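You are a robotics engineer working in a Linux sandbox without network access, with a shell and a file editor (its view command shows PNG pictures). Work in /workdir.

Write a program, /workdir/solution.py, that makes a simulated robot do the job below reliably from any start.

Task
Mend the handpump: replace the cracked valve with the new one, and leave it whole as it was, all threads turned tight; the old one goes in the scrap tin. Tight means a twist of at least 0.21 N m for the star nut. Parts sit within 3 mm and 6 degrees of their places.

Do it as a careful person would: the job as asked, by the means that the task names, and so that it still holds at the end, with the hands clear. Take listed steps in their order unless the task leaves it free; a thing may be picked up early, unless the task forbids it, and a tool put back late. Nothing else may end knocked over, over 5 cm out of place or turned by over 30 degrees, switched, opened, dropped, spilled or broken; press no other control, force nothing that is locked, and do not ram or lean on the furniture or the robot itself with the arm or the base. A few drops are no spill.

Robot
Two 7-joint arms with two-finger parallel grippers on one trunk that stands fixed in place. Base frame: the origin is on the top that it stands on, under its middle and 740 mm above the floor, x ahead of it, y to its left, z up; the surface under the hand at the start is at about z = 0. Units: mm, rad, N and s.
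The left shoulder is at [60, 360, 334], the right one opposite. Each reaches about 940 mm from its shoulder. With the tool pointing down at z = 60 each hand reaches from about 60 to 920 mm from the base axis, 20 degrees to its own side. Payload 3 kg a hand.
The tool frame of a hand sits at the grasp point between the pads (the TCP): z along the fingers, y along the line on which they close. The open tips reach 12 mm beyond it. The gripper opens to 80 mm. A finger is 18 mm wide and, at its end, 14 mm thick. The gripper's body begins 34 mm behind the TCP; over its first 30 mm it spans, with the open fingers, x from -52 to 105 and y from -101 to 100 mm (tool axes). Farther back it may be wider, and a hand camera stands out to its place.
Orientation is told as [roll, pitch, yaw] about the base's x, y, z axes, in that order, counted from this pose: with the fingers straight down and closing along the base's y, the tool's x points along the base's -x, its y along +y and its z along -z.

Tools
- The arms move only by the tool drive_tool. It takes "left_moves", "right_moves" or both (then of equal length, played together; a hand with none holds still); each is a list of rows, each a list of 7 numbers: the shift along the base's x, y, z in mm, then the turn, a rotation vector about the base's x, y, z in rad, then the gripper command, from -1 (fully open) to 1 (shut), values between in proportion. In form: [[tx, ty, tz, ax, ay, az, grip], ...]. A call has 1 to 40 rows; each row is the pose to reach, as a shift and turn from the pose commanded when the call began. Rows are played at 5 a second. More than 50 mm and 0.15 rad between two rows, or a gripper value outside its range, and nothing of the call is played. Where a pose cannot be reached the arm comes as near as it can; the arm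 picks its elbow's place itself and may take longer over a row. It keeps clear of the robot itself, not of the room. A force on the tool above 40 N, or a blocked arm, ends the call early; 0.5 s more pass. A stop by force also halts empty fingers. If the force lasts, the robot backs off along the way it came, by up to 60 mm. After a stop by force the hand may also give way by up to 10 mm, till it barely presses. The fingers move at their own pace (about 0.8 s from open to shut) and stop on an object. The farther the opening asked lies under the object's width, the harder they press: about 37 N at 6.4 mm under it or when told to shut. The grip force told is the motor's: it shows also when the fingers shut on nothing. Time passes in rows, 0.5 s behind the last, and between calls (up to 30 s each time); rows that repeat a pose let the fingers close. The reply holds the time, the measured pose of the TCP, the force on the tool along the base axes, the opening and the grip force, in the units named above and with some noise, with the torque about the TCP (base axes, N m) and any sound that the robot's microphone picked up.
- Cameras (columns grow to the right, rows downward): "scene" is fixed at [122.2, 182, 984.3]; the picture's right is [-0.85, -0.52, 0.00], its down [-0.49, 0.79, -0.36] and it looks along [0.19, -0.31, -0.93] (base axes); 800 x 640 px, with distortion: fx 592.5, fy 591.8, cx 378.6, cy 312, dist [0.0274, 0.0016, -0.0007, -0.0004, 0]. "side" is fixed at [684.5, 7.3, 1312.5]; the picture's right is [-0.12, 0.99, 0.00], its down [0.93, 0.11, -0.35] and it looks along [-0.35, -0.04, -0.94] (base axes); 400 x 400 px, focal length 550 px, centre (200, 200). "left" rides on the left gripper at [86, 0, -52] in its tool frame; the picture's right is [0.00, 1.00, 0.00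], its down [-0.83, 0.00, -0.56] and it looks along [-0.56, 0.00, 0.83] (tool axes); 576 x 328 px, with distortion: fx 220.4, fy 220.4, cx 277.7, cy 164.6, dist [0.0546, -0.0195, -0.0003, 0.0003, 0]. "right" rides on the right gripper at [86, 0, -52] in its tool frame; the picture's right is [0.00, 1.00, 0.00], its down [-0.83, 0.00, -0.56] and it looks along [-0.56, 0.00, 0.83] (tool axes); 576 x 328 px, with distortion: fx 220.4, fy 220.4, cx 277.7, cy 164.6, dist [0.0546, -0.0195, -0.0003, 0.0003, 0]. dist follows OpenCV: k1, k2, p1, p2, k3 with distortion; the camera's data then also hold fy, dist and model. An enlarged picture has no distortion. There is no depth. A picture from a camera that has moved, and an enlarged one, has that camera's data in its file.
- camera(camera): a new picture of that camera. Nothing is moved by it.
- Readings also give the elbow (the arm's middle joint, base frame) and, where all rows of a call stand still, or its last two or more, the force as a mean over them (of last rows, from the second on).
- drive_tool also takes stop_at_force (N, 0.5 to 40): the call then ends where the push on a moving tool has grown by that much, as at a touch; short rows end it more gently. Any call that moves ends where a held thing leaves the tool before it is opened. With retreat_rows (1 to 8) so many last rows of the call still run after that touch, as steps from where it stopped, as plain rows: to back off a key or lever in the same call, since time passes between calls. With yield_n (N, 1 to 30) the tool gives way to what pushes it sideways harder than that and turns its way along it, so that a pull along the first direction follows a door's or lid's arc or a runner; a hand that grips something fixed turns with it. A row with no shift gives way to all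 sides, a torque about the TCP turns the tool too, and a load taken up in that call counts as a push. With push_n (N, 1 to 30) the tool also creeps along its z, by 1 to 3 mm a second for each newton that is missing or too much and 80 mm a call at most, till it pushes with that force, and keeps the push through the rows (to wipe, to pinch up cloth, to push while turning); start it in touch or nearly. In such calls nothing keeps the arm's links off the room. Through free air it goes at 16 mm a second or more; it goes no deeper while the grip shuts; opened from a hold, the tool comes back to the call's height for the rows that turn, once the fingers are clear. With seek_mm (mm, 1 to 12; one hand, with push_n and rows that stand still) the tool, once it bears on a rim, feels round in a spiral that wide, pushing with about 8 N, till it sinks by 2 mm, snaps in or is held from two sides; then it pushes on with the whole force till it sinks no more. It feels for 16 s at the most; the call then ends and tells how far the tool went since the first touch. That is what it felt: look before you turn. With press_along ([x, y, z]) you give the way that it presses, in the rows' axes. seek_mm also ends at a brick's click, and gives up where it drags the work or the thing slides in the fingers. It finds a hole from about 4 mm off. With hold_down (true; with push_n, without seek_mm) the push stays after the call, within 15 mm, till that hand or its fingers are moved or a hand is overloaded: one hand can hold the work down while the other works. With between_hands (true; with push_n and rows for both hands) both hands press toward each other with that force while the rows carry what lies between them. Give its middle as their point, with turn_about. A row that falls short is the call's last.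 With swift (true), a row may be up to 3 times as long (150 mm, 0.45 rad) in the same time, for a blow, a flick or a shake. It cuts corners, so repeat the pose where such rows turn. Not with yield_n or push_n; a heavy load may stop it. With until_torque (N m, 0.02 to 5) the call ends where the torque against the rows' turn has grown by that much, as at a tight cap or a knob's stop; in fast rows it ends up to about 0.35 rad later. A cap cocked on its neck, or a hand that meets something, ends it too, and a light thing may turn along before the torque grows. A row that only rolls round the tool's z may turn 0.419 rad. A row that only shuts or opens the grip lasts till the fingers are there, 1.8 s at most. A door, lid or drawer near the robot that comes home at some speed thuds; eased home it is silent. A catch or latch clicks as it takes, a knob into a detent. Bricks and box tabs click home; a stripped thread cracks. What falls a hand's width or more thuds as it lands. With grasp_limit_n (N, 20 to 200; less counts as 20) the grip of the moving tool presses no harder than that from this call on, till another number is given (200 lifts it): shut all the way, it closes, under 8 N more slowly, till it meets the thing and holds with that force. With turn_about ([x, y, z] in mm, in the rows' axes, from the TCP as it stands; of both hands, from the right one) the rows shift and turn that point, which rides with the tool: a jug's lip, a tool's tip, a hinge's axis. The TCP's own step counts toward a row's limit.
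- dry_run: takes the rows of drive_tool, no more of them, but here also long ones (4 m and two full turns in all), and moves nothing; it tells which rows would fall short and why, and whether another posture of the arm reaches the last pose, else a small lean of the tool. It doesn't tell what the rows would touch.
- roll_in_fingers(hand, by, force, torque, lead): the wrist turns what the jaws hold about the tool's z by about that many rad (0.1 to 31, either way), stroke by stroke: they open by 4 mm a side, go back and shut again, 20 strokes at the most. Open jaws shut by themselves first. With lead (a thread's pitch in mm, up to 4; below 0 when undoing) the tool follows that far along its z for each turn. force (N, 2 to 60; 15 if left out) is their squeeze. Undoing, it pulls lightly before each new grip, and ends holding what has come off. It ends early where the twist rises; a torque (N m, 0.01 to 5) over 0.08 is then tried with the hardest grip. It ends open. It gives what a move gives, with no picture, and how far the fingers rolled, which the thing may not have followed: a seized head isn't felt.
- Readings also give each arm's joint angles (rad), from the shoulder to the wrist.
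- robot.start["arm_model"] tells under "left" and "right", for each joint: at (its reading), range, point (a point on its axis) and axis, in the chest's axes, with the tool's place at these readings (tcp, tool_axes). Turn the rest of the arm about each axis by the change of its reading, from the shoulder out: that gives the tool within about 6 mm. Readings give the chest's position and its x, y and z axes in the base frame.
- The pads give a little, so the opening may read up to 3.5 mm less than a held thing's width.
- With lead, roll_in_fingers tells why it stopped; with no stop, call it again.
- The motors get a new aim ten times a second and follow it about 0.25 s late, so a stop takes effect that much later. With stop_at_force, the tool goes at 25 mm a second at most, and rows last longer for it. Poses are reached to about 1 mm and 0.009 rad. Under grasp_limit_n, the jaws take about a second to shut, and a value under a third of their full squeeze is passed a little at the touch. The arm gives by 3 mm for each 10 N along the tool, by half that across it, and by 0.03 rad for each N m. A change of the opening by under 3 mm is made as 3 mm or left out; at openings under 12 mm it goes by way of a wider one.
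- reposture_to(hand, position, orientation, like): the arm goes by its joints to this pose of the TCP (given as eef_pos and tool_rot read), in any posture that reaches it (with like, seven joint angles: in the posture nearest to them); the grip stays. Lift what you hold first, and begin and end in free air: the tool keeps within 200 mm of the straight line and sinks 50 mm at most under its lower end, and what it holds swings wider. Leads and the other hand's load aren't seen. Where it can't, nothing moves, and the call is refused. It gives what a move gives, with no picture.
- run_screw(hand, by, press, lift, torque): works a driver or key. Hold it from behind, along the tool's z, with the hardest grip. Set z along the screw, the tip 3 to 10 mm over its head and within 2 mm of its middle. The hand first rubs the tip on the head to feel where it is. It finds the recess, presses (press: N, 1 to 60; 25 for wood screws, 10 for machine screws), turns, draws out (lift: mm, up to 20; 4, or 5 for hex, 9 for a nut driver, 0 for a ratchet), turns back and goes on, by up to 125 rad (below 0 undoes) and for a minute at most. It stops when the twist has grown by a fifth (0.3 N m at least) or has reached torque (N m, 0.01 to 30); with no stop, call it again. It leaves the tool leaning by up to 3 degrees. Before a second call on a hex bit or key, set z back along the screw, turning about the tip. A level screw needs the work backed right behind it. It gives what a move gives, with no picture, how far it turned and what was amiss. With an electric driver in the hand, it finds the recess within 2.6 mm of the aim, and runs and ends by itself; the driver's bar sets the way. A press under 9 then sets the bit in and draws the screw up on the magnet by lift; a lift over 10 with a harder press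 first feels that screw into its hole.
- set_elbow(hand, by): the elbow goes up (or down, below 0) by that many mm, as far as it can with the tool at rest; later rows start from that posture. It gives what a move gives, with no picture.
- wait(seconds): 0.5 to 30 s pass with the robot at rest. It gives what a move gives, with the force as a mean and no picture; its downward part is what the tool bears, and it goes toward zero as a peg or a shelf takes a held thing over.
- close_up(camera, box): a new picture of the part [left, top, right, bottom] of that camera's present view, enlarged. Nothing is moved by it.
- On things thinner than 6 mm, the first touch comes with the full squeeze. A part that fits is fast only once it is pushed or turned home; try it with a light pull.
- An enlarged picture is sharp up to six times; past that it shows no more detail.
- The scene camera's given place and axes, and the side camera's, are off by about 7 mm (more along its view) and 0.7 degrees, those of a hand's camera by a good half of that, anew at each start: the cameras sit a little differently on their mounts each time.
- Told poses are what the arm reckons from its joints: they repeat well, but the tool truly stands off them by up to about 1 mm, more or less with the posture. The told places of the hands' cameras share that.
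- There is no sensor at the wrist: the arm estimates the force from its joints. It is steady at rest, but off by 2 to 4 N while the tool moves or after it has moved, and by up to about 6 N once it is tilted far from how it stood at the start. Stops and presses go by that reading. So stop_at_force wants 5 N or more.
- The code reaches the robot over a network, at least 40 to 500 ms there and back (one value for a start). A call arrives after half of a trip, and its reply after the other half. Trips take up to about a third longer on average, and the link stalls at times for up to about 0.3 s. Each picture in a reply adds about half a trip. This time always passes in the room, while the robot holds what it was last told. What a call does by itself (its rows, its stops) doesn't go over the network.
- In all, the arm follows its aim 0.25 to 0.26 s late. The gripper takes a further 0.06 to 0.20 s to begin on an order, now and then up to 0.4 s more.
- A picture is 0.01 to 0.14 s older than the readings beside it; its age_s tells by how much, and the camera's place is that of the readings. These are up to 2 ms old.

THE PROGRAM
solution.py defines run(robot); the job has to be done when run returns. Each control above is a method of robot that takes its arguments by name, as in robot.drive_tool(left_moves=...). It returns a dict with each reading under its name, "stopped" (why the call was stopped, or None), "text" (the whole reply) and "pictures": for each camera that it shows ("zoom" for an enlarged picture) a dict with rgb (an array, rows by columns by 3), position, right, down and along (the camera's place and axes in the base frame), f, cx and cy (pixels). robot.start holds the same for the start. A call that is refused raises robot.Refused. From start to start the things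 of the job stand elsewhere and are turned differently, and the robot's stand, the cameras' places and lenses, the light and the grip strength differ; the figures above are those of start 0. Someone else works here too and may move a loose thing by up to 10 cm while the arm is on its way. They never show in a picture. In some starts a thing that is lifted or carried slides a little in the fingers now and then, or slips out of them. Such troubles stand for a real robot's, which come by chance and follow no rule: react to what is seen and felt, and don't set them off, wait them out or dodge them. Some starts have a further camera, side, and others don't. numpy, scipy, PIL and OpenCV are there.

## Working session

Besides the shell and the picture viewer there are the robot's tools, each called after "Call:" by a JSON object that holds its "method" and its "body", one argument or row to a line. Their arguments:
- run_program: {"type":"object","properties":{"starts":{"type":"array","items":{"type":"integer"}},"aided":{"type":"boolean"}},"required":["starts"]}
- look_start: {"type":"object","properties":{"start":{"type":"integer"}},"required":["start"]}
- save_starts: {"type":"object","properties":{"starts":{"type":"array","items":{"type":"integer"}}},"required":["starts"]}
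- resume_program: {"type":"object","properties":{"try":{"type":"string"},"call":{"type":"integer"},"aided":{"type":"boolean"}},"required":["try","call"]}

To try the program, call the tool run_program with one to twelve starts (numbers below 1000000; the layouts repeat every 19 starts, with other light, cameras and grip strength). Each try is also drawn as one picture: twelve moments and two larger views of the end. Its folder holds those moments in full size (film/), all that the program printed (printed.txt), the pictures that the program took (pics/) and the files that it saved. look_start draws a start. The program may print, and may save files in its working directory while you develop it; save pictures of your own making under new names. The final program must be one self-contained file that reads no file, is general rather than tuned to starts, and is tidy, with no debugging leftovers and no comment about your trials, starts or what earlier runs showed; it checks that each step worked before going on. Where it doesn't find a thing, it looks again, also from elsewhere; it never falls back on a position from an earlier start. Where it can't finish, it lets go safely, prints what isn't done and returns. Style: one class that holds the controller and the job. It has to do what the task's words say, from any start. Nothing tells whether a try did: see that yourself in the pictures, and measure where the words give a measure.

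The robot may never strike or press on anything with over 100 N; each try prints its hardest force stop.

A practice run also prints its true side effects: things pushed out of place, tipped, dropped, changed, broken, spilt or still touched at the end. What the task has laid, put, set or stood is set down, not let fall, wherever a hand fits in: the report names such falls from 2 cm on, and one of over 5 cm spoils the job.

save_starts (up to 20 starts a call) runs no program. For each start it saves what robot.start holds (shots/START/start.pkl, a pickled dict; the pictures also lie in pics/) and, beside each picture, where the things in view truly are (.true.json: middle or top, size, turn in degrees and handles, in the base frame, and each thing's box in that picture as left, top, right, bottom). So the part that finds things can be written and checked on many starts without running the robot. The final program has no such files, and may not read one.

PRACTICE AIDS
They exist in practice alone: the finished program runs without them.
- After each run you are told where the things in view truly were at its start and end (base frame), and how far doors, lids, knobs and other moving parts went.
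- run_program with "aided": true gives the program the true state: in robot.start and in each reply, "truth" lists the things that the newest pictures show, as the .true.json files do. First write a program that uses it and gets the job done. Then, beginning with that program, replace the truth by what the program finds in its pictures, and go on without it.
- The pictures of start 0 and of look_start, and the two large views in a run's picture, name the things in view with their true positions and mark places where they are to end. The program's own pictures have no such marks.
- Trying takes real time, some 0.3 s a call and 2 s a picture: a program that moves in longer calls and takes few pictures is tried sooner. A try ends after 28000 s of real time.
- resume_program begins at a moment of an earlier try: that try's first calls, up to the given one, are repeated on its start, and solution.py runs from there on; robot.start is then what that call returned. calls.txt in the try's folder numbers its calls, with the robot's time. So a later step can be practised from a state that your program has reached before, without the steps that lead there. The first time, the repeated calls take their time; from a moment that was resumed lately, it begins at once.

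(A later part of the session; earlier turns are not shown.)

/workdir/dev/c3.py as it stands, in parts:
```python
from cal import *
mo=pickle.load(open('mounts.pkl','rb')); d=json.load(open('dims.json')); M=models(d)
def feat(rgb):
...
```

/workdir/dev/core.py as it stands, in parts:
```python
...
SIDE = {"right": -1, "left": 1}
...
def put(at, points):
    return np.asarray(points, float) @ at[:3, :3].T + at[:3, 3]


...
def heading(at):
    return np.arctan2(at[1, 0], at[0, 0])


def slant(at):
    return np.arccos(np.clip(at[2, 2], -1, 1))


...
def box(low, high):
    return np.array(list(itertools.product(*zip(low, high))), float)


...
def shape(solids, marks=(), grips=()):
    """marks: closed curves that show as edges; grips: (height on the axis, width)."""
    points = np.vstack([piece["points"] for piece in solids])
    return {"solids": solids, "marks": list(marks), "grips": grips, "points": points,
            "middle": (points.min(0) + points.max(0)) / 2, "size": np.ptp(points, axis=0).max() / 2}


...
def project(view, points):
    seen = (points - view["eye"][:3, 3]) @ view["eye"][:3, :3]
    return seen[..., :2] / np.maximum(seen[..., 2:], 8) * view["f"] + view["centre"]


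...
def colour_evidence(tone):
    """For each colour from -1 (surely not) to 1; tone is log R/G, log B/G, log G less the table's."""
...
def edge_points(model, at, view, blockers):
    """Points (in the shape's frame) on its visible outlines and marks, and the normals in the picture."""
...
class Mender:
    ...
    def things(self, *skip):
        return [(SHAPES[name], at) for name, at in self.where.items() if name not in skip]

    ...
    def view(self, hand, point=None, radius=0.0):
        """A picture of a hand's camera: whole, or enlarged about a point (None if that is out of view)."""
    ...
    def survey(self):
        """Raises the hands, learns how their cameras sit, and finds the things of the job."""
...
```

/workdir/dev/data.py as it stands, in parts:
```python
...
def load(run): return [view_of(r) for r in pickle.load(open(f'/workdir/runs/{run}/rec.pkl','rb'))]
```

```bash
cd /workdir && sed -n 830,1210p dev/core.py
```

```text
        off = np.linalg.inv(self.where["tin"] if goal == "tin" else self.home(name)) @ at
        if goal == "tin":
            return (np.abs(middle(SHAPES[name], off)) < [40, 25, 24]).all()
        return np.linalg.norm(off[:3, 3]) < 2.6 and slant(off) < 0.07 and (name != "barrel" or abs(heading(off)) < 0.07)

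    def swing(self, hand):
        """The yaws between which a hand turns its nut, clockwise end first."""
        inner = heading(self.where["base"]) - SIDE[hand] * rad(91)
        return sorted([inner, inner - SIDE[hand] * STROKE])

    def placings(self, hand, name, held, width, goal, spots):
        """Yields (cost, the part's frame, the hand's pose) for putting a held part down, best first."""
        model, options = SHAPES[name], []
        upright = holding_pose(model, held, np.zeros(3), 0)[4]
        tilts = [upright]
        if goal == "tin":
            tilts.append(wrap(upright + np.pi))
        elif goal == "aside":
            tilts += [tilt for tilt in rad([-62, -52, -43, 33, 42]) if 0 < tilt / (upright or 1) < 1 and abs(upright) > 0.6]
        for tilt in (tilt for tilt in tilts if abs(tilt) < 1.3):
            spin = heading(tool_frame([0, 0, 0, 0, tilt]) @ held)
            for cost, at in spots if goal == "aside" else [(0, self.target(name, goal))]:
                yaws = -SIDE[hand] * rad(np.arange(-150, 256, 30 if goal == "aside" else 15))
                if name == "barrel":
                    yaws = heading(at) - spin + np.array([-1, 0, 1]) * 2 * np.pi
                    yaws = np.append(yaws, heading(at) - spin + np.array([-1, 1]) * np.pi) if goal == "aside" else yaws
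                elif name.endswith("nut") and goal == "pump":
                    yaws = self.swing(hand)[1:] * (name.startswith(hand) and abs(tilt - NUT_TILT) < 0.2)
                for yaw in yaws:
                    pose = holding_pose(model, held, at[:3, 3], yaw, tilt)
                    options.append((cost + self.strain(hand, pose) + 6 * abs(tilt - upright) * (goal == "aside"), at, pose))
        options = sorted((option for option in options if option[0] < np.inf), key=lambda option: option[0])[:60]
        options = [(cost + self.crowding(pose, width + 12, self.things(name)), at, pose) for cost, at, pose in options]
        return sorted((option for option in options if option[0] < np.inf), key=lambda option: option[0])

    def grasps(self, name, goal):
        """Ways to take a part from which it can be put at the goal: (hand, pose, width), best first."""
        at, model, options, sequels = self.where[name], SHAPES[name], [], {}
        axis, things = at[:3, 2], self.things()
        spots = self.spots(name, at[:3, 3])[:40] if goal == "aside" else None
        first = heading(at) if slant(at) < 0.1 else np.arctan2(axis[1], axis[0])
        tilts = rad([0, 12.5, 25] if slant(at) < 0.1 else [-55, -45, -30, -15, 0, 15, 25, 35, 45])
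        for hand, (rank, (height, width)), step, tilt in itertools.product(SIDE, enumerate(model["grips"]), range(-24, 25), tilts):
            pose = pad_pose(put(at, [0, 0, height]), first + step * np.pi / 12, tilt)
            skew = abs(axis @ turn(pose[3])[:, 1])
            if skew < 0.38 and self.strain(hand, pose) < np.inf:
                askew = abs(np.sin(pose[3] - heading(at))) if name == "barrel" and slant(at) < 0.1 else 0
                options.append((self.strain(hand, pose) + 15 * skew + 8 * askew + 1.5 * rank, hand, pose, height, width))
        found = []
        for cost, hand, pose, height, width in sorted(options, key=lambda option: option[0]):
            cost += self.crowding(pose, min(80, width + 22), things)
            if cost < np.inf:
                held = self.gripped(pose, at, height)
                key = (hand, height, *held[:3, 0 if name == "barrel" else 2].round(1), *held[:3, 2].round(1))
                if key not in sequels:
                    sequels[key] = min([np.inf] + [option[0] for option in self.placings(hand, name, held, width, goal, spots)])
                if sequels[key] < np.inf:
                    found.append((cost + sequels[key], hand, pose, height, width))
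            if len(found) >= 90:
                break
        return [option[1:] for option in sorted(found, key=lambda option: option[0])]

    @staticmethod
    def gripped(pose, at, height):
        """A part's frame in the tool once the jaws have centred and squared it."""
        held = np.linalg.inv(tool_frame(pose)) @ at
        point, axis = put(held, [0, 0, height]), held[:3, 2]
        return nudge(held, np.array([0, -point[1], 0, *np.cross(axis, axis * [1, 0, 1])]), point)

    def pick(self, name, goal):
        """Takes a part and lifts it, after two looks at it; returns without it if it is not where it was."""
        at, above, way = self.where[name], 70 if name == "barrel" else 110, None
        for plan in dict.fromkeys((goal, "aside")):
            for hand, pose, height, width in self.grasps(name, plan):
                self.make_way_for(hand)
                way = self.route(hand, pose + above * UP, [pose])
                if way:
                    break
            if way:
                break
        else:
            raise RuntimeError("no hand can take the " + name)
        self.travel(hand, pose + above * UP, way)
        views = []
        for rise in (above, 40):
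            self.move(hand, pose + rise * UP, gap=min(80, width + 22), step=20, rest=1)
            views += self.close_views(hand, name, self.where[name])
            if not self.confirm(name, views):
                self.move(hand, pose + above * UP)
                del self.where[name]
                return
            new = self.where[name]
            shift = put(new, [0, 0, height]) - put(at, [0, 0, height])
            if np.linalg.norm(shift) > 8 or new[:3, 2] @ at[:3, 2] < 0.98:
                return
            spin = wrap(heading(new) - heading(at)) if name == "barrel" and slant(at) < 0.1 else 0
            pose, at = pose + [*shift, spin, 0], new
        if not self.move(hand, pose + 35 * UP, pose, step=5, rest=1, stop_at_force=15):
            del self.where[name]
            raise RuntimeError("the hand met something on its way down to the " + name)
        del self.where[name]
        if abs(self.grip(hand, 0) - width + 1) > (4 if slant(at) < 0.1 else 9):
            raise RuntimeError("the jaws did not shut on the " + name)
        self.load[hand] = name, self.gripped(pose, at, height), width
        rise = 38 if slant(at) < 0.1 else 30 + 0.9 * SHAPES[name]["size"]
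        if not self.move(hand, pose + rise * UP, step=6, rest=2):
            del self.load[hand]
            raise RuntimeError("the %s does not lift" % name)
        lean = pose[4] - holding_pose(SHAPES[name], self.load[hand][1], np.zeros(3), 0)[4]
        self.check_load(hand, lean if name == "barrel" else 0)

    def place(self, hand, goal):
        """Carries the held part to the goal, or aside if it cannot go there as it is held, and sets it down."""
        name, held, width = self.load[hand]
        model, way = SHAPES[name], None
        for goal in dict.fromkeys((goal, "aside")):
            spots = self.spots(name, self.pose[hand]) if goal == "aside" else None
            above = {"aside": 20, "tin": 60, "pump": 36 if name == "barrel" else 26}[goal]
            options = self.placings(hand, name, held, width, goal, spots)
            for _, at, pose in sorted(options, key=lambda option: option[0] + 0.4 * abs(option[2][3] - self.pose[hand][3])):
                way = self.route(hand, pose + above * UP, [pose])
                if way:
                    break
            if way:
                break
        else:
            raise RuntimeError("there is no way to put down the " + name)
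        self.travel(hand, pose + above * UP, way)
        if goal == "tin":
            if not self.confirm("tin", [self.view(hand)]):
                del self.where["tin"]
                return
            at = self.target(name, goal)
            if np.linalg.norm(at[:2, 3] - pose[:2]) > 25:
                return
        for attempt in range(3):
            pose = self.line_up(hand, at, pose, above, goal == "pump")
            high = self.touch_down(hand, pose)
            if goal == "pump" and high > 2.8 and attempt:
                high = self.feel_in(hand, pose)
            if high < (2.8 if goal == "pump" else 9 + model["size"] / 5):
                break
            self.move(hand, pose + above * UP, step=8)
        else:
            self.refusals[name] = True
            raise RuntimeError("the %s does not go down into its place" % name)
        if name.endswith("nut") and goal == "pump":
            self.catch_thread(hand)
        else:
            self.let_go(hand)

    def line_up(self, hand, at, pose, above, exact):
        """Looks at the load and brings it right over its place; returns the pose that sets it down."""
        for _ in range(3):
            before = holding_pose(SHAPES[self.load[hand][0]], self.load[hand][1], at[:3, 3], 0)[4]
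            self.check_load(hand)
            name, held, _ = self.load[hand]
            change = wrap(holding_pose(SHAPES[name], held, at[:3, 3], 0)[4] - before)
            tilt, yaw = pose[4] + change, pose[3]
            if name == "barrel" and exact:
                yaw += wrap(heading(at) - heading(tool_frame([0, 0, 0, yaw, tilt]) @ held))
            pose = holding_pose(SHAPES[name], held, at[:3, 3], yaw, tilt)
            moved = np.abs((pose + above * UP - self.pose[hand]) * [1, 1, 0.3, 60, 60]).max()
            self.move(hand, pose + above * UP, step=8, rest=1)
            if moved < 2 or not exact:
                break
        return pose

    def feel_in(self, hand, pose):
        """Feels round for the hole with a part that bears on a rim; returns its height above the pose."""
        self.play(hand, [(self.pose[hand], 0)] * 2, push_n=8, seek_mm=4, press_along=[0, 0, -1])
        self.take_reading(hand)
        return self.pose[hand][2] - pose[2]

    def let_go(self, hand):
        """Opens the hand, draws it off, and looks whether the part stands as it was put."""
        name, held, width = self.load.pop(hand)
        at = tool_frame(self.pose[hand]) @ held
        self.grip(hand, min(80, width + (23 if name == "barrel" else 12)))
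        self.where[name], views = self.levelled(name, at), []
        for rise in (45, 50):
            self.move(hand, self.pose[hand] + rise * UP, step=15, rest=1)
            views += self.close_views(hand, name, at)
        if not self.confirm(name, views):
            del self.where[name]

    def recover(self):
        """Opens and raises each hand that holds nothing and is low."""
        for hand in SIDE:
            if hand not in self.load and self.pose[hand][2] < 300:
                self.grip(hand, min(80, max(self.gap(hand) + 12, 45)))
                for _ in range(3):
                    if self.room([self.pose[hand] + 40 * UP], PALM) > 3:
                        self.move(hand, self.pose[hand] + 40 * UP, step=10)

    def bring(self, name, goal):
        """Gets a part aside, into the tin or onto the pump, whatever becomes of it on the way."""
        self.refusals = {}
        for _ in range(16):
            hand = next((hand for hand, load in self.load.items() if load[0] == name), None)
            try:
                missing = [other for other in ("tin", name)[:1 if hand else 2] if other not in self.where]
                if missing:
                    self.find(*missing)
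                elif hand:
                    self.place(hand, "aside" if self.refusals.pop(name, False) else goal)
                elif name in self.threaded or self.has_arrived(name, goal):
                    return
                else:
                    self.pick(name, goal)
            except RuntimeError as trouble:
                print("Trouble: %s." % trouble)
                self.recover()
        raise RuntimeError("the %s could not be put in its place" % name)

    # ------------------------------------------------------------ the nuts

    def nut_pose(self, hand, rise, yaw):
        """The pose that holds a nut that stands so far up its stud."""
        return pad_pose(put(self.home(hand + " nut"), [0, 0, NUT["grips"][0][0] + rise]), yaw, NUT_TILT)

    def stroke(self, hand, rise, start, end, squeeze=0):
        """Steps that let go of the nut at the end yaw, swing back, take it and turn it to there."""
        arc = [self.nut_pose(hand, rise, yaw) for yaw in np.linspace(start, end, 4)]
        return [(pose, 39) for pose in arc[::-1] + arc[:1]] + [(pose, squeeze) for pose in arc + arc[-1:]]

    def work(self, hand, steps):
        """Plays strokes. After a stop it lets go and returns gently to their last pose."""
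        if self.play(hand, steps, swift=True):
            return True
        self.grip(hand, 42)
        self.move(hand, steps[-1][0], step=5)
        return False

    def is_fast(self, hand):
        """Whether the held nut resists a light pull."""
        pose = self.pose[hand]
        self.move(hand, pose + 2.8 * UP, rest=2)
        fast = self.tool(hand)[2, 3] - pose[2] < 1.7 or self.now[hand + "_wrist_force"][2] < -4.5
        if fast:
            self.move(hand, pose)
        return fast

    def sight_nut(self, hand):
        """Comes down to above a nut, with looks at the pump that fix its place and the camera's."""
        name, (clockwise, anticlockwise) = hand + " nut", self.swing(hand)
        views = [view for view in self.overview if view["hand"] == hand]
        over = self.nut_pose(hand, 160, (clockwise + anticlockwise) / 2)
        self.grip(hand, 60)
        for pose in (over + [0, 0, 0, SIDE[hand] * 0.8, -NUT_TILT], over + [0, 0, 0, -SIDE[hand] * 0.5, -NUT_TILT], over - 115 * UP):
            if self.go(hand, pose):
                self.move(hand, pose)
                views += [self.view(hand)] + [view for view in [self.view(hand, middle(NUT, self.home(name)), 45)] if view]
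                self.note_pump(self.calibrate(hand, views, self.where["base"]), self.threaded_hands())

    def threaded_hands(self):
        return [name.split()[0] for name in self.threaded]

    def undo(self, hand):
        """Turns a nut off its stud and ends holding it."""
        name, (clockwise, anticlockwise) = hand + " nut", self.swing(hand)
        self.make_way_for(hand)
        self.sight_nut(hand)
        self.travel(hand, self.nut_pose(hand, 40, (clockwise + anticlockwise) / 2))
        if not self.move(hand, self.nut_pose(hand, 25, clockwise), self.nut_pose(hand, 0, clockwise), gap=46, step=5, stop_at_force=15):
            raise RuntimeError("the hand met something on its way down to the " + name)
        if abs(self.grip(hand, 0) - 30) > 3:
            raise RuntimeError("the jaws did not shut on the " + name)
        self.move(hand, *[self.nut_pose(hand, 0, yaw) for yaw in np.linspace(clockwise, anticlockwise, 7)[1:]])
        done = 1
        while self.gap(hand) > 35 or self.is_fast(hand):
            if done > 2 * STROKES:
                raise RuntimeError("the %s does not come off" % name)
            count = int(np.clip(STROKES - 2 - done, 1, 4))
            self.work(hand, [step for k in range(done + 1, done + count + 1)
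                             for step in self.stroke(hand, THREAD * min(1, k / STROKES), clockwise, anticlockwise)])
            done += count
        self.threaded.remove(name)
        del self.where[name]
        pose = self.nut_pose(hand, THREAD, anticlockwise)
        self.load[hand] = name, np.linalg.inv(tool_frame(pose)) @ self.target(name, "pump"), 31
        self.move(hand, pose + 14 * UP, step=4)
        self.move(hand, self.nut_pose(hand, 38, (clockwise + anticlockwise) / 2) + [0, 18 * SIDE[hand], 0, 0, 0], step=15)

    def catch_thread(self, hand):
        """Turns the nut that bears on its stud, under a light push, till it resists a pull."""
        name, (clockwise, anticlockwise) = self.load.pop(hand)[0], self.swing(hand)
        centre = self.home(name)[:3, 3]
        pose = self.pose[hand] - 1.5 * UP
        arc = [np.array([*(centre + turn(angle) @ (pose[:3] - centre)), pose[3] + angle, pose[4]]) for angle in np.linspace(0, -STROKE, 7)]
        self.move(hand, *arc, arc[-1] + 1.5 * UP)
        for _ in range(10):
            if self.gap(hand) < 35 and self.is_fast(hand):
                self.threaded.add(name)
                self.where[name] = self.target(name, "pump")
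                return
            self.move(hand, self.nut_pose(hand, THREAD, clockwise), step=2)
            steps = self.stroke(hand, THREAD, anticlockwise, clockwise)
            self.work(hand, steps[:6] + [(pose - 1.5 * UP, gap) for pose, gap in steps[5:]] + steps[-1:])
            if self.gap(hand) < 25:
                raise RuntimeError("the %s has fallen off its stud" % name)
        self.load[hand] = name, np.linalg.inv(tool_frame(self.pose[hand])) @ self.target(name, "pump"), 31
        self.refusals[name] = True
        self.move(hand, self.pose[hand] + 20 * UP, step=4)
        raise RuntimeError("the %s does not catch its thread" % name)

    def twist(self, hand):
        return -float(self.tool(hand)[:3, 2] @ self.now[hand + "_wrist_torque"]) / np.cos(NUT_TILT)

    def tighten(self, hand):
        """Runs a started nut down with a light grip, then turns it by small steps till it is tight."""
        name, (clockwise, anticlockwise) = hand + " nut", self.swing(hand)
        self.grip(hand, 39)
        self.move(hand, self.nut_pose(hand, THREAD, clockwise), step=3)
        for done in range(1, STROKES - 4, 4):
            self.work(hand, [step for k in range(done + 1, done + 5)
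                             for step in self.stroke(hand, THREAD * (1 - k / STROKES), anticlockwise, clockwise, 27)])
        for _ in range(24):
            self.work(hand, self.stroke(hand, 0, anticlockwise, clockwise)[:5])
            for yaw in np.linspace(anticlockwise, clockwise, 4)[1:]:
                self.grip(hand, 0)
                self.move(hand, self.nut_pose(hand, 0, yaw), rest=1)
                held = self.twist(hand)
                self.grip(hand, 39)
                if held - self.twist(hand) > TIGHT:
                    return self.leave_nut(hand)
        raise RuntimeError("the %s does not come tight" % name)

    def leave_nut(self, hand):
        """Draws the hand off a tight nut and looks whether that is down on the flange."""
        name, yaw = hand + " nut", np.mean(self.swing(hand))
        self.grip(hand, 46)
        self.move(hand, self.nut_pose(hand, 0, yaw), self.nut_pose(hand, 40, yaw), step=12, rest=1)
        self.where[name] = self.home(name)
        views, lift = self.close_views(hand, name, self.where[name]), np.eye(6)[2:3] * 3
        at, share = self.refine(name, views, self.match(name, views, [self.where[name]], lift)[0][2], lift)
        if share > 0.4 and at[2, 3] > NUT_Z + 2:
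            raise RuntimeError("the %s is tight before it is down" % name)

    # ------------------------------------------------------------ the job

    def steps(self):
        yield "finding the things", self.survey
        for hand in SIDE:
            yield "undoing the %s nut" % hand, lambda hand=hand: self.undo(hand)
            yield "laying the %s nut aside" % hand, lambda hand=hand: self.bring(hand + " nut", "aside")
        yield "lifting off the barrel", lambda: self.bring("barrel", "aside")
        yield "putting the cracked valve in the tin", self.scrap_valve
        yield "seating the new valve", lambda: self.bring("new valve", "pump")
        yield "putting the barrel back", lambda: self.bring("barrel", "pump")
        for hand in SIDE:
            yield "starting the %s nut" % hand, lambda hand=hand: self.bring(hand + " nut", "pump")
            yield "tightening the %s nut" % hand, lambda hand=hand: self.tighten(hand)

    def scrap_valve(self):
        self.where["old valve"] = self.home("old valve")
        self.bring("old valve", "tin")

    def mend(self):
        self.threaded = {hand + " nut" for hand in SIDE}
        steps = list(self.steps())
        try:
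            while steps:
                steps[0][1]()
                print("Done: %s." % steps.pop(0)[0])
        except (RuntimeError, self.robot.Refused) as trouble:
            print("Stopped: %s. Not done: %s." % (trouble, "; ".join(text for text, _ in steps)))
        self.clear_away()

    def clear_away(self):
        """Sets down what is still held and takes the hands out of the way."""
        for action in [lambda hand=hand: self.place(hand, "aside") for hand in self.load] + [self.recover] * bool(self.load) + [
                lambda hand=hand: self.stand_by(hand) for hand in SIDE]:
            try:
                action()
            except (RuntimeError, self.robot.Refused) as trouble:
                print("While clearing away: %s." % trouble)


def run(robot):
    Mender(robot).mend()
```

```bash
cd /workdir && cat dev/fake.py dev/data.py dev/pr.sh dev/recm.py; ls runs | tr '\n' ' '; cat shots/0/pics/*left*.true.json | head -80
```

```text
# crude kinematic stand-in, to catch coding errors before a real try
import pickle,json,numpy as np,sys,time
from scipy.spatial.transform import Rotation as R
class Fake:
    class Refused(Exception): pass
    def __init__(s,n):
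        s.start=pickle.load(open(f'/workdir/shots/{n}/start.pkl','rb'))
        s.tr=json.load(open(f'/workdir/shots/{n}/pics/000_scene.true.json'))['things']
        s.start['truth']=s.tr; s.st={k:v for k,v in s.start.items() if k not in('pictures',)}; s.st['text']=''; s.n=0
    def drive_tool(s,**kw):
        for h in('left','right'):
            rows=kw.get(h+'_moves')
            if not rows: continue
            assert 1<=len(rows)<=40
            a=np.array([[0]*7]+rows); k=3 if kw.get('swift') else 1
            assert np.linalg.norm(np.diff(a[:,:3],axis=0),axis=1).max()<=50*k
            r=R.from_rotvec(a[:,3:6]); assert (r[1:]*r[:-1].inv()).magnitude().max()<=0.15*k,(r[1:]*r[:-1].inv()).magnitude().max()
            s.st[h+'_eef_pos']=(np.array(s.st[h+'_eef_pos'])+a[-1,:3]).round(2).tolist()
            s.st[h+'_tool_rot']=(r[-1]*R.from_euler('xyz',s.st[h+'_tool_rot'])).as_euler('xyz').round(4).tolist()
            s.st[h+'_finger_gap']=max(25,40*(1-a[-1,6])); s.st['time']+=0.2*len(rows)+0.7
        return dict(s.st)
    def dry_run(s,**kw): s.n+=1; return {'text':'every row is in reach'}
    def camera(s,camera): return {'pictures':s.start['pictures'],'truth':s.tr if s.st['time']<20 else []}
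    def close_up(s,camera,box): return {'pictures':{'zoom':s.start['pictures'][camera]},'truth':[]}
import pickle,numpy as np,cv2
from geo import *
def view_of(r):
    pic=r['pic']; rgb=pic['rgb']; f=pic['f']
    if pic.get('dist') is not None and np.any(pic.get('dist')):
        K=np.array([[f,0,pic['cx']],[0,pic.get('fy',f),pic['cy']],[0,0,1]]); K2=K.copy(); K2[1,1]=f
        rgb=cv2.undistort(rgb,K,np.array(pic['dist'],float),None,K2)
    R=np.array([pic['right'],pic['down'],pic['along']],float).T
    v=dict(rgb=rgb,told=frame(pic['position'],R),f=f,centre=np.array([pic['cx'],pic['cy']]),hand=r['cam'],tag=r['tag'],truth=r['truth'],gap=r['gap'],where=r['where'])
    v['eye']=v['told'].copy()
    if r['tool'] is not None: v['tool']=frame(*r['tool'])
    v['lab']=cv2.GaussianBlur(cv2.cvtColor(rgb.astype(np.float32)/255,cv2.COLOR_RGB2Lab),(0,0),0.8)
    return v
def load(run): return [view_of(r) for r in pickle.load(open(f'/workdir/runs/{run}/rec.pkl','rb'))]
#!/bin/bash
# compact print of a try's log
grep -v '^$' runs/$1/printed.txt | sed -e 's/ J \[[^]]*\]//' -e 's/ T \[[^]]*\]//' -e 's/\] \[[^]]*\] F/] F/' -e 's/np.float64//g' -e 's/  */ /g' | cut -c1-${2:-170}
# montage of recorded pictures: recm.py out cols width run:index...
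import sys,pickle,cv2,numpy as np
out,cols,w=sys.argv[1],int(sys.argv[2]),int(sys.argv[3]); ims=[]; cache={}
for a in sys.argv[4:]:
    run,sel=a.split(':')
    rec=cache.setdefault(run,pickle.load(open(f'/workdir/runs/{run}/rec.pkl','rb')))
    for s in sel.split(','):
        rs=[rec[int(s)]] if s.lstrip('-').isdigit() else [r for r in rec if r['tag']==s]
        for r in rs:
            im=np.ascontiguousarray(r['pic']['rgb'][...,::-1]); h=int(w*328/576)
            im=cv2.resize(im,(w,h),interpolation=cv2.INTER_AREA)
            cv2.putText(im,f"{run[-3:]} {r['cam']} {r['tag']}",(3,12),0,0.42,(0,255,255),1); ims.append(im)
while len(ims)%cols: ims.append(np.zeros_like(ims[0]))
cv2.imwrite(out,np.vstack([np.hstack(ims[i:i+cols]) for i in range(0,len(ims),cols)]))
002_start5 003_start5 004_start5 005_start5 006_start5 007_start5 008_start2 011_start14 011_start2 011_start5 011_start6 012_start14 012_start2 012_start5 012_start6 013_start100 013_start101 013_start102 013_start103 013_start104 013_start105 013_start106 013_start107 013_start108 013_start109 013_start110 013_start111 {"time_s": 0.0, "things": [{"name": "new valve", "centre": [228.0, 130.0, 11.0], "size": [64.0, 64.0, 21.0], "yaw": -91.0, "tilt": 0, "foot_top_z": [0.0, 21.0]}, {"name": "pump barrel", "centre": [358.0, -50.0, 122.0], "size": [178.0, 131.0, 135.0], "yaw": -90.0, "tilt": 0, "foot_top_z": [54.0, 189.0]}, {"name": "star nut", "centre": [378.0, 22.0, 72.0], "size": [31.0, 31.0, 16.0], "yaw": -90.0, "tilt": 0, "foot_top_z": [64.0, 80.0]}, {"name": "star nut", "centre": [378.0, -122.0, 72.0], "size": [31.0, 31.0, 16.0], "yaw": -90.0, "tilt": 0, "foot_top_z": [64.0, 80.0]}, {"name": "cracked valve", "centre": [378.0, -50.0, 61.0], "size": [64.0, 64.0, 21.0], "yaw": -90.0, "tilt": 0, "foot_top_z": [50.0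, 71.0]}, {"name": "pump scrap", "top": [314.0, -205.0, 4.0], "size": [124.0, 94.0], "yaw": 117.0}, {"name": "leaflet", "centre": [615.0, 0.0, 133.0], "size": [420.0, 193.0, 265.0], "yaw": -90.0, "tilt": 0, "foot_top_z": [0.0, 265.0], "box": [-25, 38, 370, 290]}, {"name": "scrap tin", "centre": [314.0, -205.0, 15.0], "size": [130.0, 100.0, 30.0], "yaw": 117.0, "tilt": 0, "foot_top_z": [0.0, 30.0]}]}
```

```bash
cd /workdir/dev && python -c "
import pickle,time
t=time.time()
import core
print('import',time.time()-t)
rec=pickle.load(open('../runs/013_start100/rec.pkl','rb'))
for i,r in enumerate(rec): print(i,r['tag'],r['cam'],r['pic']['rgb'].shape,round(r['pic']['f']),round(r['gap'],1) if r['gap'] else None, None if r['tool'] is None else r['tool'][0].round(0), len(r['truth']))
print(rec[0]['truth']); print(rec[0]['pic'].keys()); print(rec[0]['where'])
"; sed -n 1,60p ../runs/013_start100/calls.txt | cut -c1-160
```

```text
import 0.45720338821411133
0 survey left (328, 576, 3) 220 80.0 [380. 300. 345.] 8
1 survey right (328, 576, 3) 220 80.0 [ 380. -300.  345.] 8
2 survey scene (640, 800, 3) 428 None None 8
3 survey side (400, 400, 3) 540 None None 8
4 nut far right (328, 576, 3) 220 60.1 [327. -72. 206.] 9
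5 nut far zoom right (326, 576, 3) 1012 60.1 [327. -72. 206.] 9
6 nut near zoom right (326, 576, 3) 751 45.9 [327. -75. 127.] 9
7 nut gripped right (326, 576, 3) 612 29.4 [328. -74.  81.] 9
8 nut off right (326, 576, 3) 620 29.4 [330. -74. 103.] 9
9 right nut carried right (326, 576, 3) 626 29.4 [ 460. -382.   42.] 10
10 right nut parked right (326, 576, 3) 759 45.6 [ 460. -382.   61.] 10
11 nut far left (328, 576, 3) 220 60.1 [328.  72. 206.] 9
12 nut far zoom left (326, 576, 3) 1012 60.1 [328.  72. 206.] 9
13 nut near zoom left (326, 576, 3) 744 45.9 [330.  74. 126.] 9
14 nut gripped left (326, 576, 3) 612 29.4 [330.  73.  81.] 9
15 nut off left (326, 576, 3) 617 29.8 [327.  74. 102.] 9
16 left nut carried left (326, 576, 3) 620 29.8 [440. 142.  41.] 10
17 left nut parked left (326, 576, 3) 759 45.6 [440. 142.  62.] 10
18 barrel far right (328, 576, 3) 220 79.7 [327.  -0. 286.] 9
19 barrel near right (328, 576, 3) 220 79.7 [327.   0. 220.] 9
20 barrel gripped right (328, 576, 3) 220 55.8 [328.   0. 176.] 9
21 barrel lifted right (328, 576, 3) 220 56.1 [328.   0. 221.] 9
22 barrel carried right (328, 576, 3) 220 56.1 [ 440. -540.  147.] 8
23 barrel parked right (328, 576, 3) 220 80.0 [ 439. -540.  167.] 8
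24 open scene (640, 800, 3) 428 None None 9
25 old valve far left (328, 576, 3) 220 41.9 [328.   1. 180.] 9
26 old valve near left (326, 576, 3) 502 41.9 [328.  -0. 114.] 9
27 old valve gripped left (326, 576, 3) 372 20.8 [328.   0.  70.] 9
28 old valve lifted left (326, 576, 3) 372 20.8 [328.   1. 114.] 9
29 old valve over left (328, 576, 3) 220 20.5 [ 380. -169.   92.] 9
30 old valve carried left (326, 576, 3) 366 20.5 [ 379. -169.   91.] 9
31 old valve placed left (326, 576, 3) 414 34.4 [ 380. -168.   82.] 9
32 empty scene (640, 800, 3) 428 None None 9
33 new valve far right (328, 576, 3) 220 41.9 [283. 216. 129.] 8
34 new valve near right (326, 576, 3) 502 41.9 [284. 216.  64.] 8
35 new valve gripped right (326, 576, 3) 368 21.1 [284. 216.  19.] 8
36 new valve lifted right (326, 576, 3) 372 21.1 [284. 216.  65.] 8
37 new valve over right (328, 576, 3) 220 21.1 [328.  -0. 139.] 8
38 new valve carried right (326, 576, 3) 365 21.1 [328.  -0. 139.] 8
39 new valve placed right (326, 576, 3) 410 34.1 [328.  -0. 129.] 8
40 barrel far right (328, 576, 3) 220 79.7 [ 440. -541.  232.] 8
41 barrel near right (328, 576, 3) 220 79.7 [ 440. -539.  166.] 8
42 barrel gripped right (328, 576, 3) 220 55.8 [ 440. -539.  122.] 9
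43 barrel lifted right (328, 576, 3) 220 56.1 [ 440. -538.  167.] 8
44 barrel over right (328, 576, 3) 220 56.1 [327.   0. 203.] 9
45 barrel placed right (328, 576, 3) 220 80.0 [328.  -0. 221.] 9
46 right nut far right (328, 576, 3) 220 45.9 [ 460. -382.  127.] 9
47 right nut near right (326, 576, 3) 768 45.9 [ 460. -382.   62.] 9
48 right nut gripped right (326, 576, 3) 623 29.4 [ 460. -381.   17.] 9
49 right nut lifted right (326, 576, 3) 623 29.4 [ 460. -381.   62.] 9
50 nut over stud right (326, 576, 3) 629 29.4 [330. -73.  97.] 8
51 nut done right (326, 576, 3) 751 45.6 [327. -74. 133.] 8
52 left nut far left (328, 576, 3) 220 45.9 [439. 142. 127.] 9
53 left nut near left (326, 576, 3) 759 45.9 [440. 142.  62.] 9
54 left nut gripped left (326, 576, 3) 626 29.8 [440. 141.  17.] 9
55 left nut lifted left (326, 576, 3) 626 29.8 [440. 142.  62.] 9
56 nut over stud left (326, 576, 3) 631 29.8 [328.  74.  96.] 9
57 nut done left (326, 576, 3) 751 45.6 [330.  74. 134.] 9
58 end scene (640, 800, 3) 428 None None 8
[{'name': 'new valve', 'centre': [284.0, 216.0, 11.0], 'size': [64.0, 64.0, 21.0], 'yaw': -25.0, 'tilt': 0, 'foot_top_z': [0.0, 21.0]}, {'name': 'pump barrel', 'centre': [308.0, 0.0, 122.0], 'size': [178.0, 131.0, 135.0], 'yaw': -90.0, 'tilt': 0, 'foot_top_z': [54.0, 189.0]}, {'name': 'star nut', 'centre': [328.0, 72.0, 72.0], 'size': [31.0, 31.0, 16.0], 'yaw': -90.0, 'tilt': 0, 'foot_top_z': [64.0, 80.0]}, {'name': 'star nut', 'centre': [328.0, -72.0, 72.0], 'size': [31.0, 31.0, 16.0], 'yaw': -90.0, 'tilt': 0, 'foot_top_z': [64.0, 80.0]}, {'name': 'cracked valve', 'centre': [328.0, 0.0, 61.0], 'size': [64.0, 64.0, 21.0], 'yaw': -90.0, 'tilt': 0, 'foot_top_z': [50.0, 71.0]}, {'name': 'pump scrap', 'top': [379.0, -169.0, 4.0], 'size': [124.0, 94.0], 'yaw': -66.0},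 {'name': 'scrap tin', 'centre': [379.0, -169.0, 15.0], 'size': [130.0, 100.0, 30.0], 'yaw': -66.0, 'tilt': 0, 'foot_top_z': [0.0, 30.0]}, {'name': 'leaflet', 'centre': [578.0, -112.0, 133.0], 'size': [420.0, 193.0, 265.0], 'yaw': -93.0, 'tilt': 0, 'foot_top_z': [0.0, 265.0]}]
dict_keys(['position', 'right', 'down', 'along', 'f', 'cx', 'cy', 'fy', 'dist', 'model', 'age_s', 'rgb'])
{}
1 3.4 s drive_tool
2 6.7 s drive_tool
3 6.9 s camera
4 7.2 s camera
5 7.5 s camera
6 7.8 s camera
7 8.1 s dry_run
8 10.3 s drive_tool
9 10.5 s dry_run
10 12.6 s drive_tool
11 12.8 s camera
12 13.2 s close_up
13 13.5 s dry_run
14 15.3 s drive_tool
15 15.5 s close_up
16 17.4 s drive_tool
17 18.9 s drive_tool
18 19.1 s close_up
19 21.5 s drive_tool
20 30.4 s drive_tool
21 39.3 s drive_tool
22 48.4 s drive_tool
23 57.1 s drive_tool
24 66.2 s drive_tool
25 75.2 s drive_tool
26 84.4 s drive_tool
27 93.6 s drive_tool
28 102.8 s drive_tool
29 111.8 s drive_tool
30 115.9 s drive_tool
31 119.9 s drive_tool
32 124.0 s drive_tool
33 128.0 s drive_tool
34 132.0 s drive_tool
35 135.9 s drive_tool
36 137.2 s drive_tool
37 137.4 s close_up
38 138.5 s drive_tool
39 139.1 s dry_run
40 139.3 s dry_run
41 139.6 s dry_run
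42 143.1 s drive_tool
43 143.3 s close_up
44 144.4 s drive_tool
45 146.2 s drive_tool
46 147.1 s drive_tool
47 148.4 s drive_tool
48 149.5 s drive_tool
49 149.7 s close_up
50 150.0 s dry_run
51 152.4 s drive_tool
52 152.7 s dry_run
53 155.9 s drive_tool
54 156.1 s camera
55 156.5 s close_up
56 156.8 s dry_run
57 158.6 s drive_tool
58 158.8 s close_up
59 160.6 s drive_tool
60 162.2 s drive_tool
```

```bash
cd /workdir/dev && tail -70 v1.py; ls ../runs/013_start100 ../runs/013_start100/pics | head -40; du -sh ../runs; df -h /workdir
```

```text
                c[2] -= PITCH / 6
                n += 1
                steps += self.stroke(h, c, ccw, cw, 27)
            self.play(h, steps, swift=True)
            self.log(h, "run down %d" % n)
        twists = []
        for k in range(10 if FULL else 0):
            self.play(h, self.stroke(h, c, ccw, cw, 0)[:6], swift=True)
            yaw = ccw
            while yaw > cw + 0.01:
                new = max(cw, yaw - (0.07 if twists and max(twists[-2:]) > 0.17 else 0.149))
                self.play(h, self.arc(c, yaw, new, 0))
                yaw = new
                twists.append(-float(self.tool(h)[1][:, 2] @ self.now[h + "_wrist_torque"]) / np.cos(NUT_TILT))
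                if len(twists) > 2 and np.mean(twists[-3:]) > 0.4:
                    break
            else:
                continue
            break
        print("twists", k, np.round(twists, 2))
        self.grip(h, 46)
        self.move(h, self.nominal[h] + 45 * UP)
        self.where[name] = np.array([*self.stud[h], 64, 0])
        self.true_place(self.snap(h, "nut done", c, 26), name, c)

    def run(self):
        self.turns = {}
        self.survey()
        for h in ("right", "left"):
            self.undo(h)
        base = self.where["base"]
        h = "right"
        self.use(h)
        seat = self.fetch(h, "barrel", pose_at((*base[:2], 176), base[3], 0), 80)
        self.where["old valve"] = np.array([*base[:2], 50, 0])
        self.park(h, "barrel", [(base[3], 0)], (0, 0, 0), 122, 80)
        self.snap("scene", "open")
        self.shift_valve("old valve", self.where["tin"][:3] + [0, 0, 2])
        self.snap("scene", "empty")
        self.shift_valve("new valve", np.array([*base[:2], 50]))
        self.use(h)
        at = self.where["barrel"]
        self.fetch(h, "barrel", pose_at((*at[:2], 122), at[3], 0), 80)
        self.travel(h, seat + 45 * UP)
        self.move(h, seat + 27 * UP, step=10, rest=1)
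        self.true_place(self.snap(h, "barrel over"), "barrel")
        self.set_down(h, seat, 80)
        self.where["barrel"] = np.array([*base[:2], 54, base[3]])
        self.move(h, seat + 45 * UP)
        self.true_place(self.snap(h, "barrel placed"), "barrel")
        for h in ("right", "left"):
            self.do_up(h)
        self.rest("left")
        self.snap("scene", "end")


def run(robot):
    job = Job(robot)
    try:
        job.run()
    except Exception as e:
        print("FAILED", repr(e))
        robot.wait(seconds=1)
        for cam in ("left", "right", "scene", "side"):
            for t in job.snap(cam, "failed"):
                if t["name"] in ("star nut", "pump barrel", "new valve", "cracked valve"):
                    print("  seen", cam, t["name"], t.get("centre"), t.get("yaw"), t.get("tilt"), t.get("foot_top_z"))
    finally:
        pickle.dump(job.rec, open("rec.pkl", "wb"))
        print("\n" * 3000)
../runs/013_start100:
calls.txt
film
film.png
pics
printed.txt
rec.pkl
solution.py

../runs/013_start100/pics:
000_left.json
000_left.png
000_right.json
000_right.png
000_scene.json
000_scene.png
000_side.json
000_side.png
004_left.json
004_left.png
005_right.json
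005_right.png
006_scene.json
006_scene.png
007_side.json
007_side.png
013_right.json
013_right.png
014_zoom.json
014_zoom.png
017_zoom.json
017_zoom.png
021_zoom.json
021_zoom.png
053_zoom.json
053_zoom.png
059_zoom.json
059_zoom.png
066_zoom.json
066_zoom.png
839M	../runs
Filesystem      Size  Used Avail Use% Mounted on
/dev/vda        252G  2.5G   79G   4% /
```

```bash
cd /workdir/dev && cat > t2.py <<'E'
# survey on recorded pictures
import pickle,time,sys,glob,numpy as np,cv2
import core
from core import *
from fake import Fake
class Rep(Fake):
    def __init__(s,run):
        super().__init__(int(run.split('start')[1])); s.rec=pickle.load(open(f'../runs/{run}/rec.pkl','rb'))
        s.p={r['cam']:r['pic'] for r in s.rec[:2]}
    def camera(s,camera): return dict(s.st,pictures={camera:s.p[camera]})
    def close_up(s,camera,box):
        p=s.p[camera]; k=576/(box[2]-box[0]); K=np.array([[p['f'],0,p['cx']],[0,p['fy'],p['cy']],[0,0,1]])
        K2=np.array([[p['f']*k,0,(p['cx']-box[0])*k],[0,p['f']*k,(p['cy']-box[1])*k],[0,0,1]])
        m=cv2.initUndistortRectifyMap(K,np.array(p['dist']),None,K2,(576,326),cv2.CV_32FC1)
        return dict(s.st,pictures={'zoom':dict(p,rgb=cv2.remap(p['rgb'],*m,cv2.INTER_CUBIC),f=K2[0,0],cx=K2[0,2],cy=K2[1,2])})
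mounts=pickle.load(open('mounts.pkl','rb'))
for run in sys.argv[1:]:
    r=Rep(run); m=Mender(r); t=time.process_time()
    try: m.survey()
    except RuntimeError as e: print('ERR',e)
    tr={x['name']:x for x in r.rec[0]['truth']+r.rec[1]['truth']}
    print(run,'cpu %.1f'%(time.process_time()-t))
    for n,tn in (('base','cracked valve'),('tin','scrap tin'),('new valve','new valve'),('leaflet','leaflet')):
        if n in m.where:
            at=m.where[n]; c=put(at,[96.5,0,0]) if n=='leaflet' else at[:3,3]
            print('  ',n,(c[:2]-tr[tn]['centre'][:2]).round(1),'z',at[2,3].round(1),'yaw',np.degrees(heading(at)).round(1),tr[tn]['yaw'],'slant',np.degrees(slant(at)).round(1))
    if run in mounts: print('   mount',[m.mount[h][:3,3].round(1) for h in SIDE],[x[:3].round(1) for x in mounts[run]])
E
python t2.py 013_start100 013_start102
```

```text
Traceback (most recent call last):
  File "/workdir/dev/t2.py", line 18, in <module>
    r=Rep(run); m=Mender(r); t=time.process_time()
  File "/workdir/dev/t2.py", line 8, in __init__
    super().__init__(int(run.split('start')[1])); s.rec=pickle.load(open(f'../runs/{run}/rec.pkl','rb'))
    ~~~~~~~~~~~~~~~~^^^^^^^^^^^^^^^^^^^^^^^^^^^^
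  File "/workdir/dev/fake.py", line 7, in __init__
    s.start=pickle.load(open(f'/workdir/shots/{n}/start.pkl','rb'))
                        ~~~~^^^^^^^^^^^^^^^^^^^^^^^^^^^^^^^^^^^^^^
FileNotFoundError: [Errno 2] No such file or directory: '/workdir/shots/100/start.pkl'
```

```bash
cd /workdir/dev && sed -i "s/super().__init__(int(run.split('start')\[1\]))/super().__init__(int(run.split('start')[1])%19)/" t2.py && python t2.py 013_start100 013_start102
```

```text
ERR the new valve cannot be found
013_start100 cpu 14.9
   base [-1.5 -2.1] z 0.0 yaw 1.0 -90.0 slant 0.0
   tin [-3.7  8.9] z 0.0 yaw 114.2 -66.0 slant 0.0
   leaflet [4.3 1. ] z 0.0 yaw -3.5 -93.0 slant 0.0
   mount [array([-0.9, -0. , 12.4]), array([ -0.5,  -2.3, -11.2])] [array([-0.4, -0.5, 12. ]), array([ -2.2,  -1.2, -11.1])]
ERR the tin and the new valve cannot be found
013_start102 cpu 20.6
   base [0.8 2.6] z 0.0 yaw 0.1 -90.0 slant 0.0
   leaflet [ 60.5 -54.8] z 0.0 yaw -127.3 -85.0 slant 0.0
   mount [array([ 1.8, -4.1, -3.2]), array([ 1.6,  0.8, -3.7])] [array([ 1.4, -4.6, -4.3]), array([ 1.5,  1.5, -3. ])]
```

```bash
cd /workdir/dev && cat > show.py <<'E'
import cv2,numpy as np,core
from core import *
def rgb_of(view): return np.ascontiguousarray((cv2.cvtColor(view['lab'],cv2.COLOR_Lab2BGR).clip(0,1)*255).astype(np.uint8))
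def draw(view,things,k=1,im=None,col=(0,255,255)):
    if im is None: im=cv2.resize(rgb_of(view),None,fx=k,fy=k,interpolation=cv2.INTER_CUBIC)
    for model,at in things:
        try: p,_=edge_points(model,at,view,[t for t in things if t[1] is not at]+[(view['fingers'],view['tool'])])
        except Exception: continue
        for q in project(view,put(at,p)): cv2.circle(im,tuple(int(x) for x in ((q+0.5)*k-0.5)*8),8,col,-1,shift=3)
    return im
def evid(view,ev=None):
    ev=colour_evidence(view['tone']) if ev is None else ev; pal=np.array([[0,0,0],[0,200,0],[0,0,255],[0,160,255],[40,60,120],[255,200,200]])
    return (np.einsum('chw,cd->hwd',ev.clip(0),pal)).clip(0,255).astype(np.uint8)
def mont(ims,cols,out,w=None):
    w=w or ims[0].shape[1]; ims=[cv2.resize(i,(w,w*328//576),interpolation=cv2.INTER_AREA) for i in ims]
    while len(ims)%cols: ims.append(np.zeros_like(ims[0]))
    cv2.imwrite(out,np.vstack([np.hstack(ims[i:i+cols]) for i in range(0,len(ims),cols)]))
E
cat >> t2.py <<'E'
    from show import *
    ims=globals().get('ims',[])
    for v in m.overview: ims+=[draw(v,m.things('robot')),evid(v)]
mont(ims,4,'/tmp/a.png',480)
E
python t2.py 013_start100 013_start102 013_start103 013_start104 2>&1 | grep -v mount
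```

```text
ERR the new valve cannot be found
013_start100 cpu 18.1
   base [-1.5 -2.1] z 0.0 yaw 1.0 -90.0 slant 0.0
   tin [-3.7  8.9] z 0.0 yaw 114.2 -66.0 slant 0.0
   leaflet [4.3 1. ] z 0.0 yaw -3.5 -93.0 slant 0.0
ERR the tin and the new valve cannot be found
013_start102 cpu 21.1
   base [0.8 2.6] z 0.0 yaw 0.1 -90.0 slant 0.0
   leaflet [ 60.5 -54.8] z 0.0 yaw -127.3 -85.0 slant 0.0
ERR the tin cannot be found
013_start103 cpu 8.7
   base [ 0.  -1.4] z 0.0 yaw 0.1 -90.0 slant 0.0
   new valve [0.7 0.8] z 3.4 yaw -13.7 166.0 slant 0.0
   leaflet [ 5.8 -2.6] z 0.0 yaw -4.5 -95.0 slant 0.0
013_start104 cpu 7.4
   base [1.7 1.8] z 0.0 yaw 0.6 -90.0 slant 0.0
   tin [0.9 1.1] z 0.0 yaw 81.6 -99.0 slant 0.0
   new valve [0.1 2.2] z -0.0 yaw 25.7 161.0 slant 0.0
   leaflet [11.3  2.4] z 0.0 yaw -5.1 -96.0 slant 0.0
```

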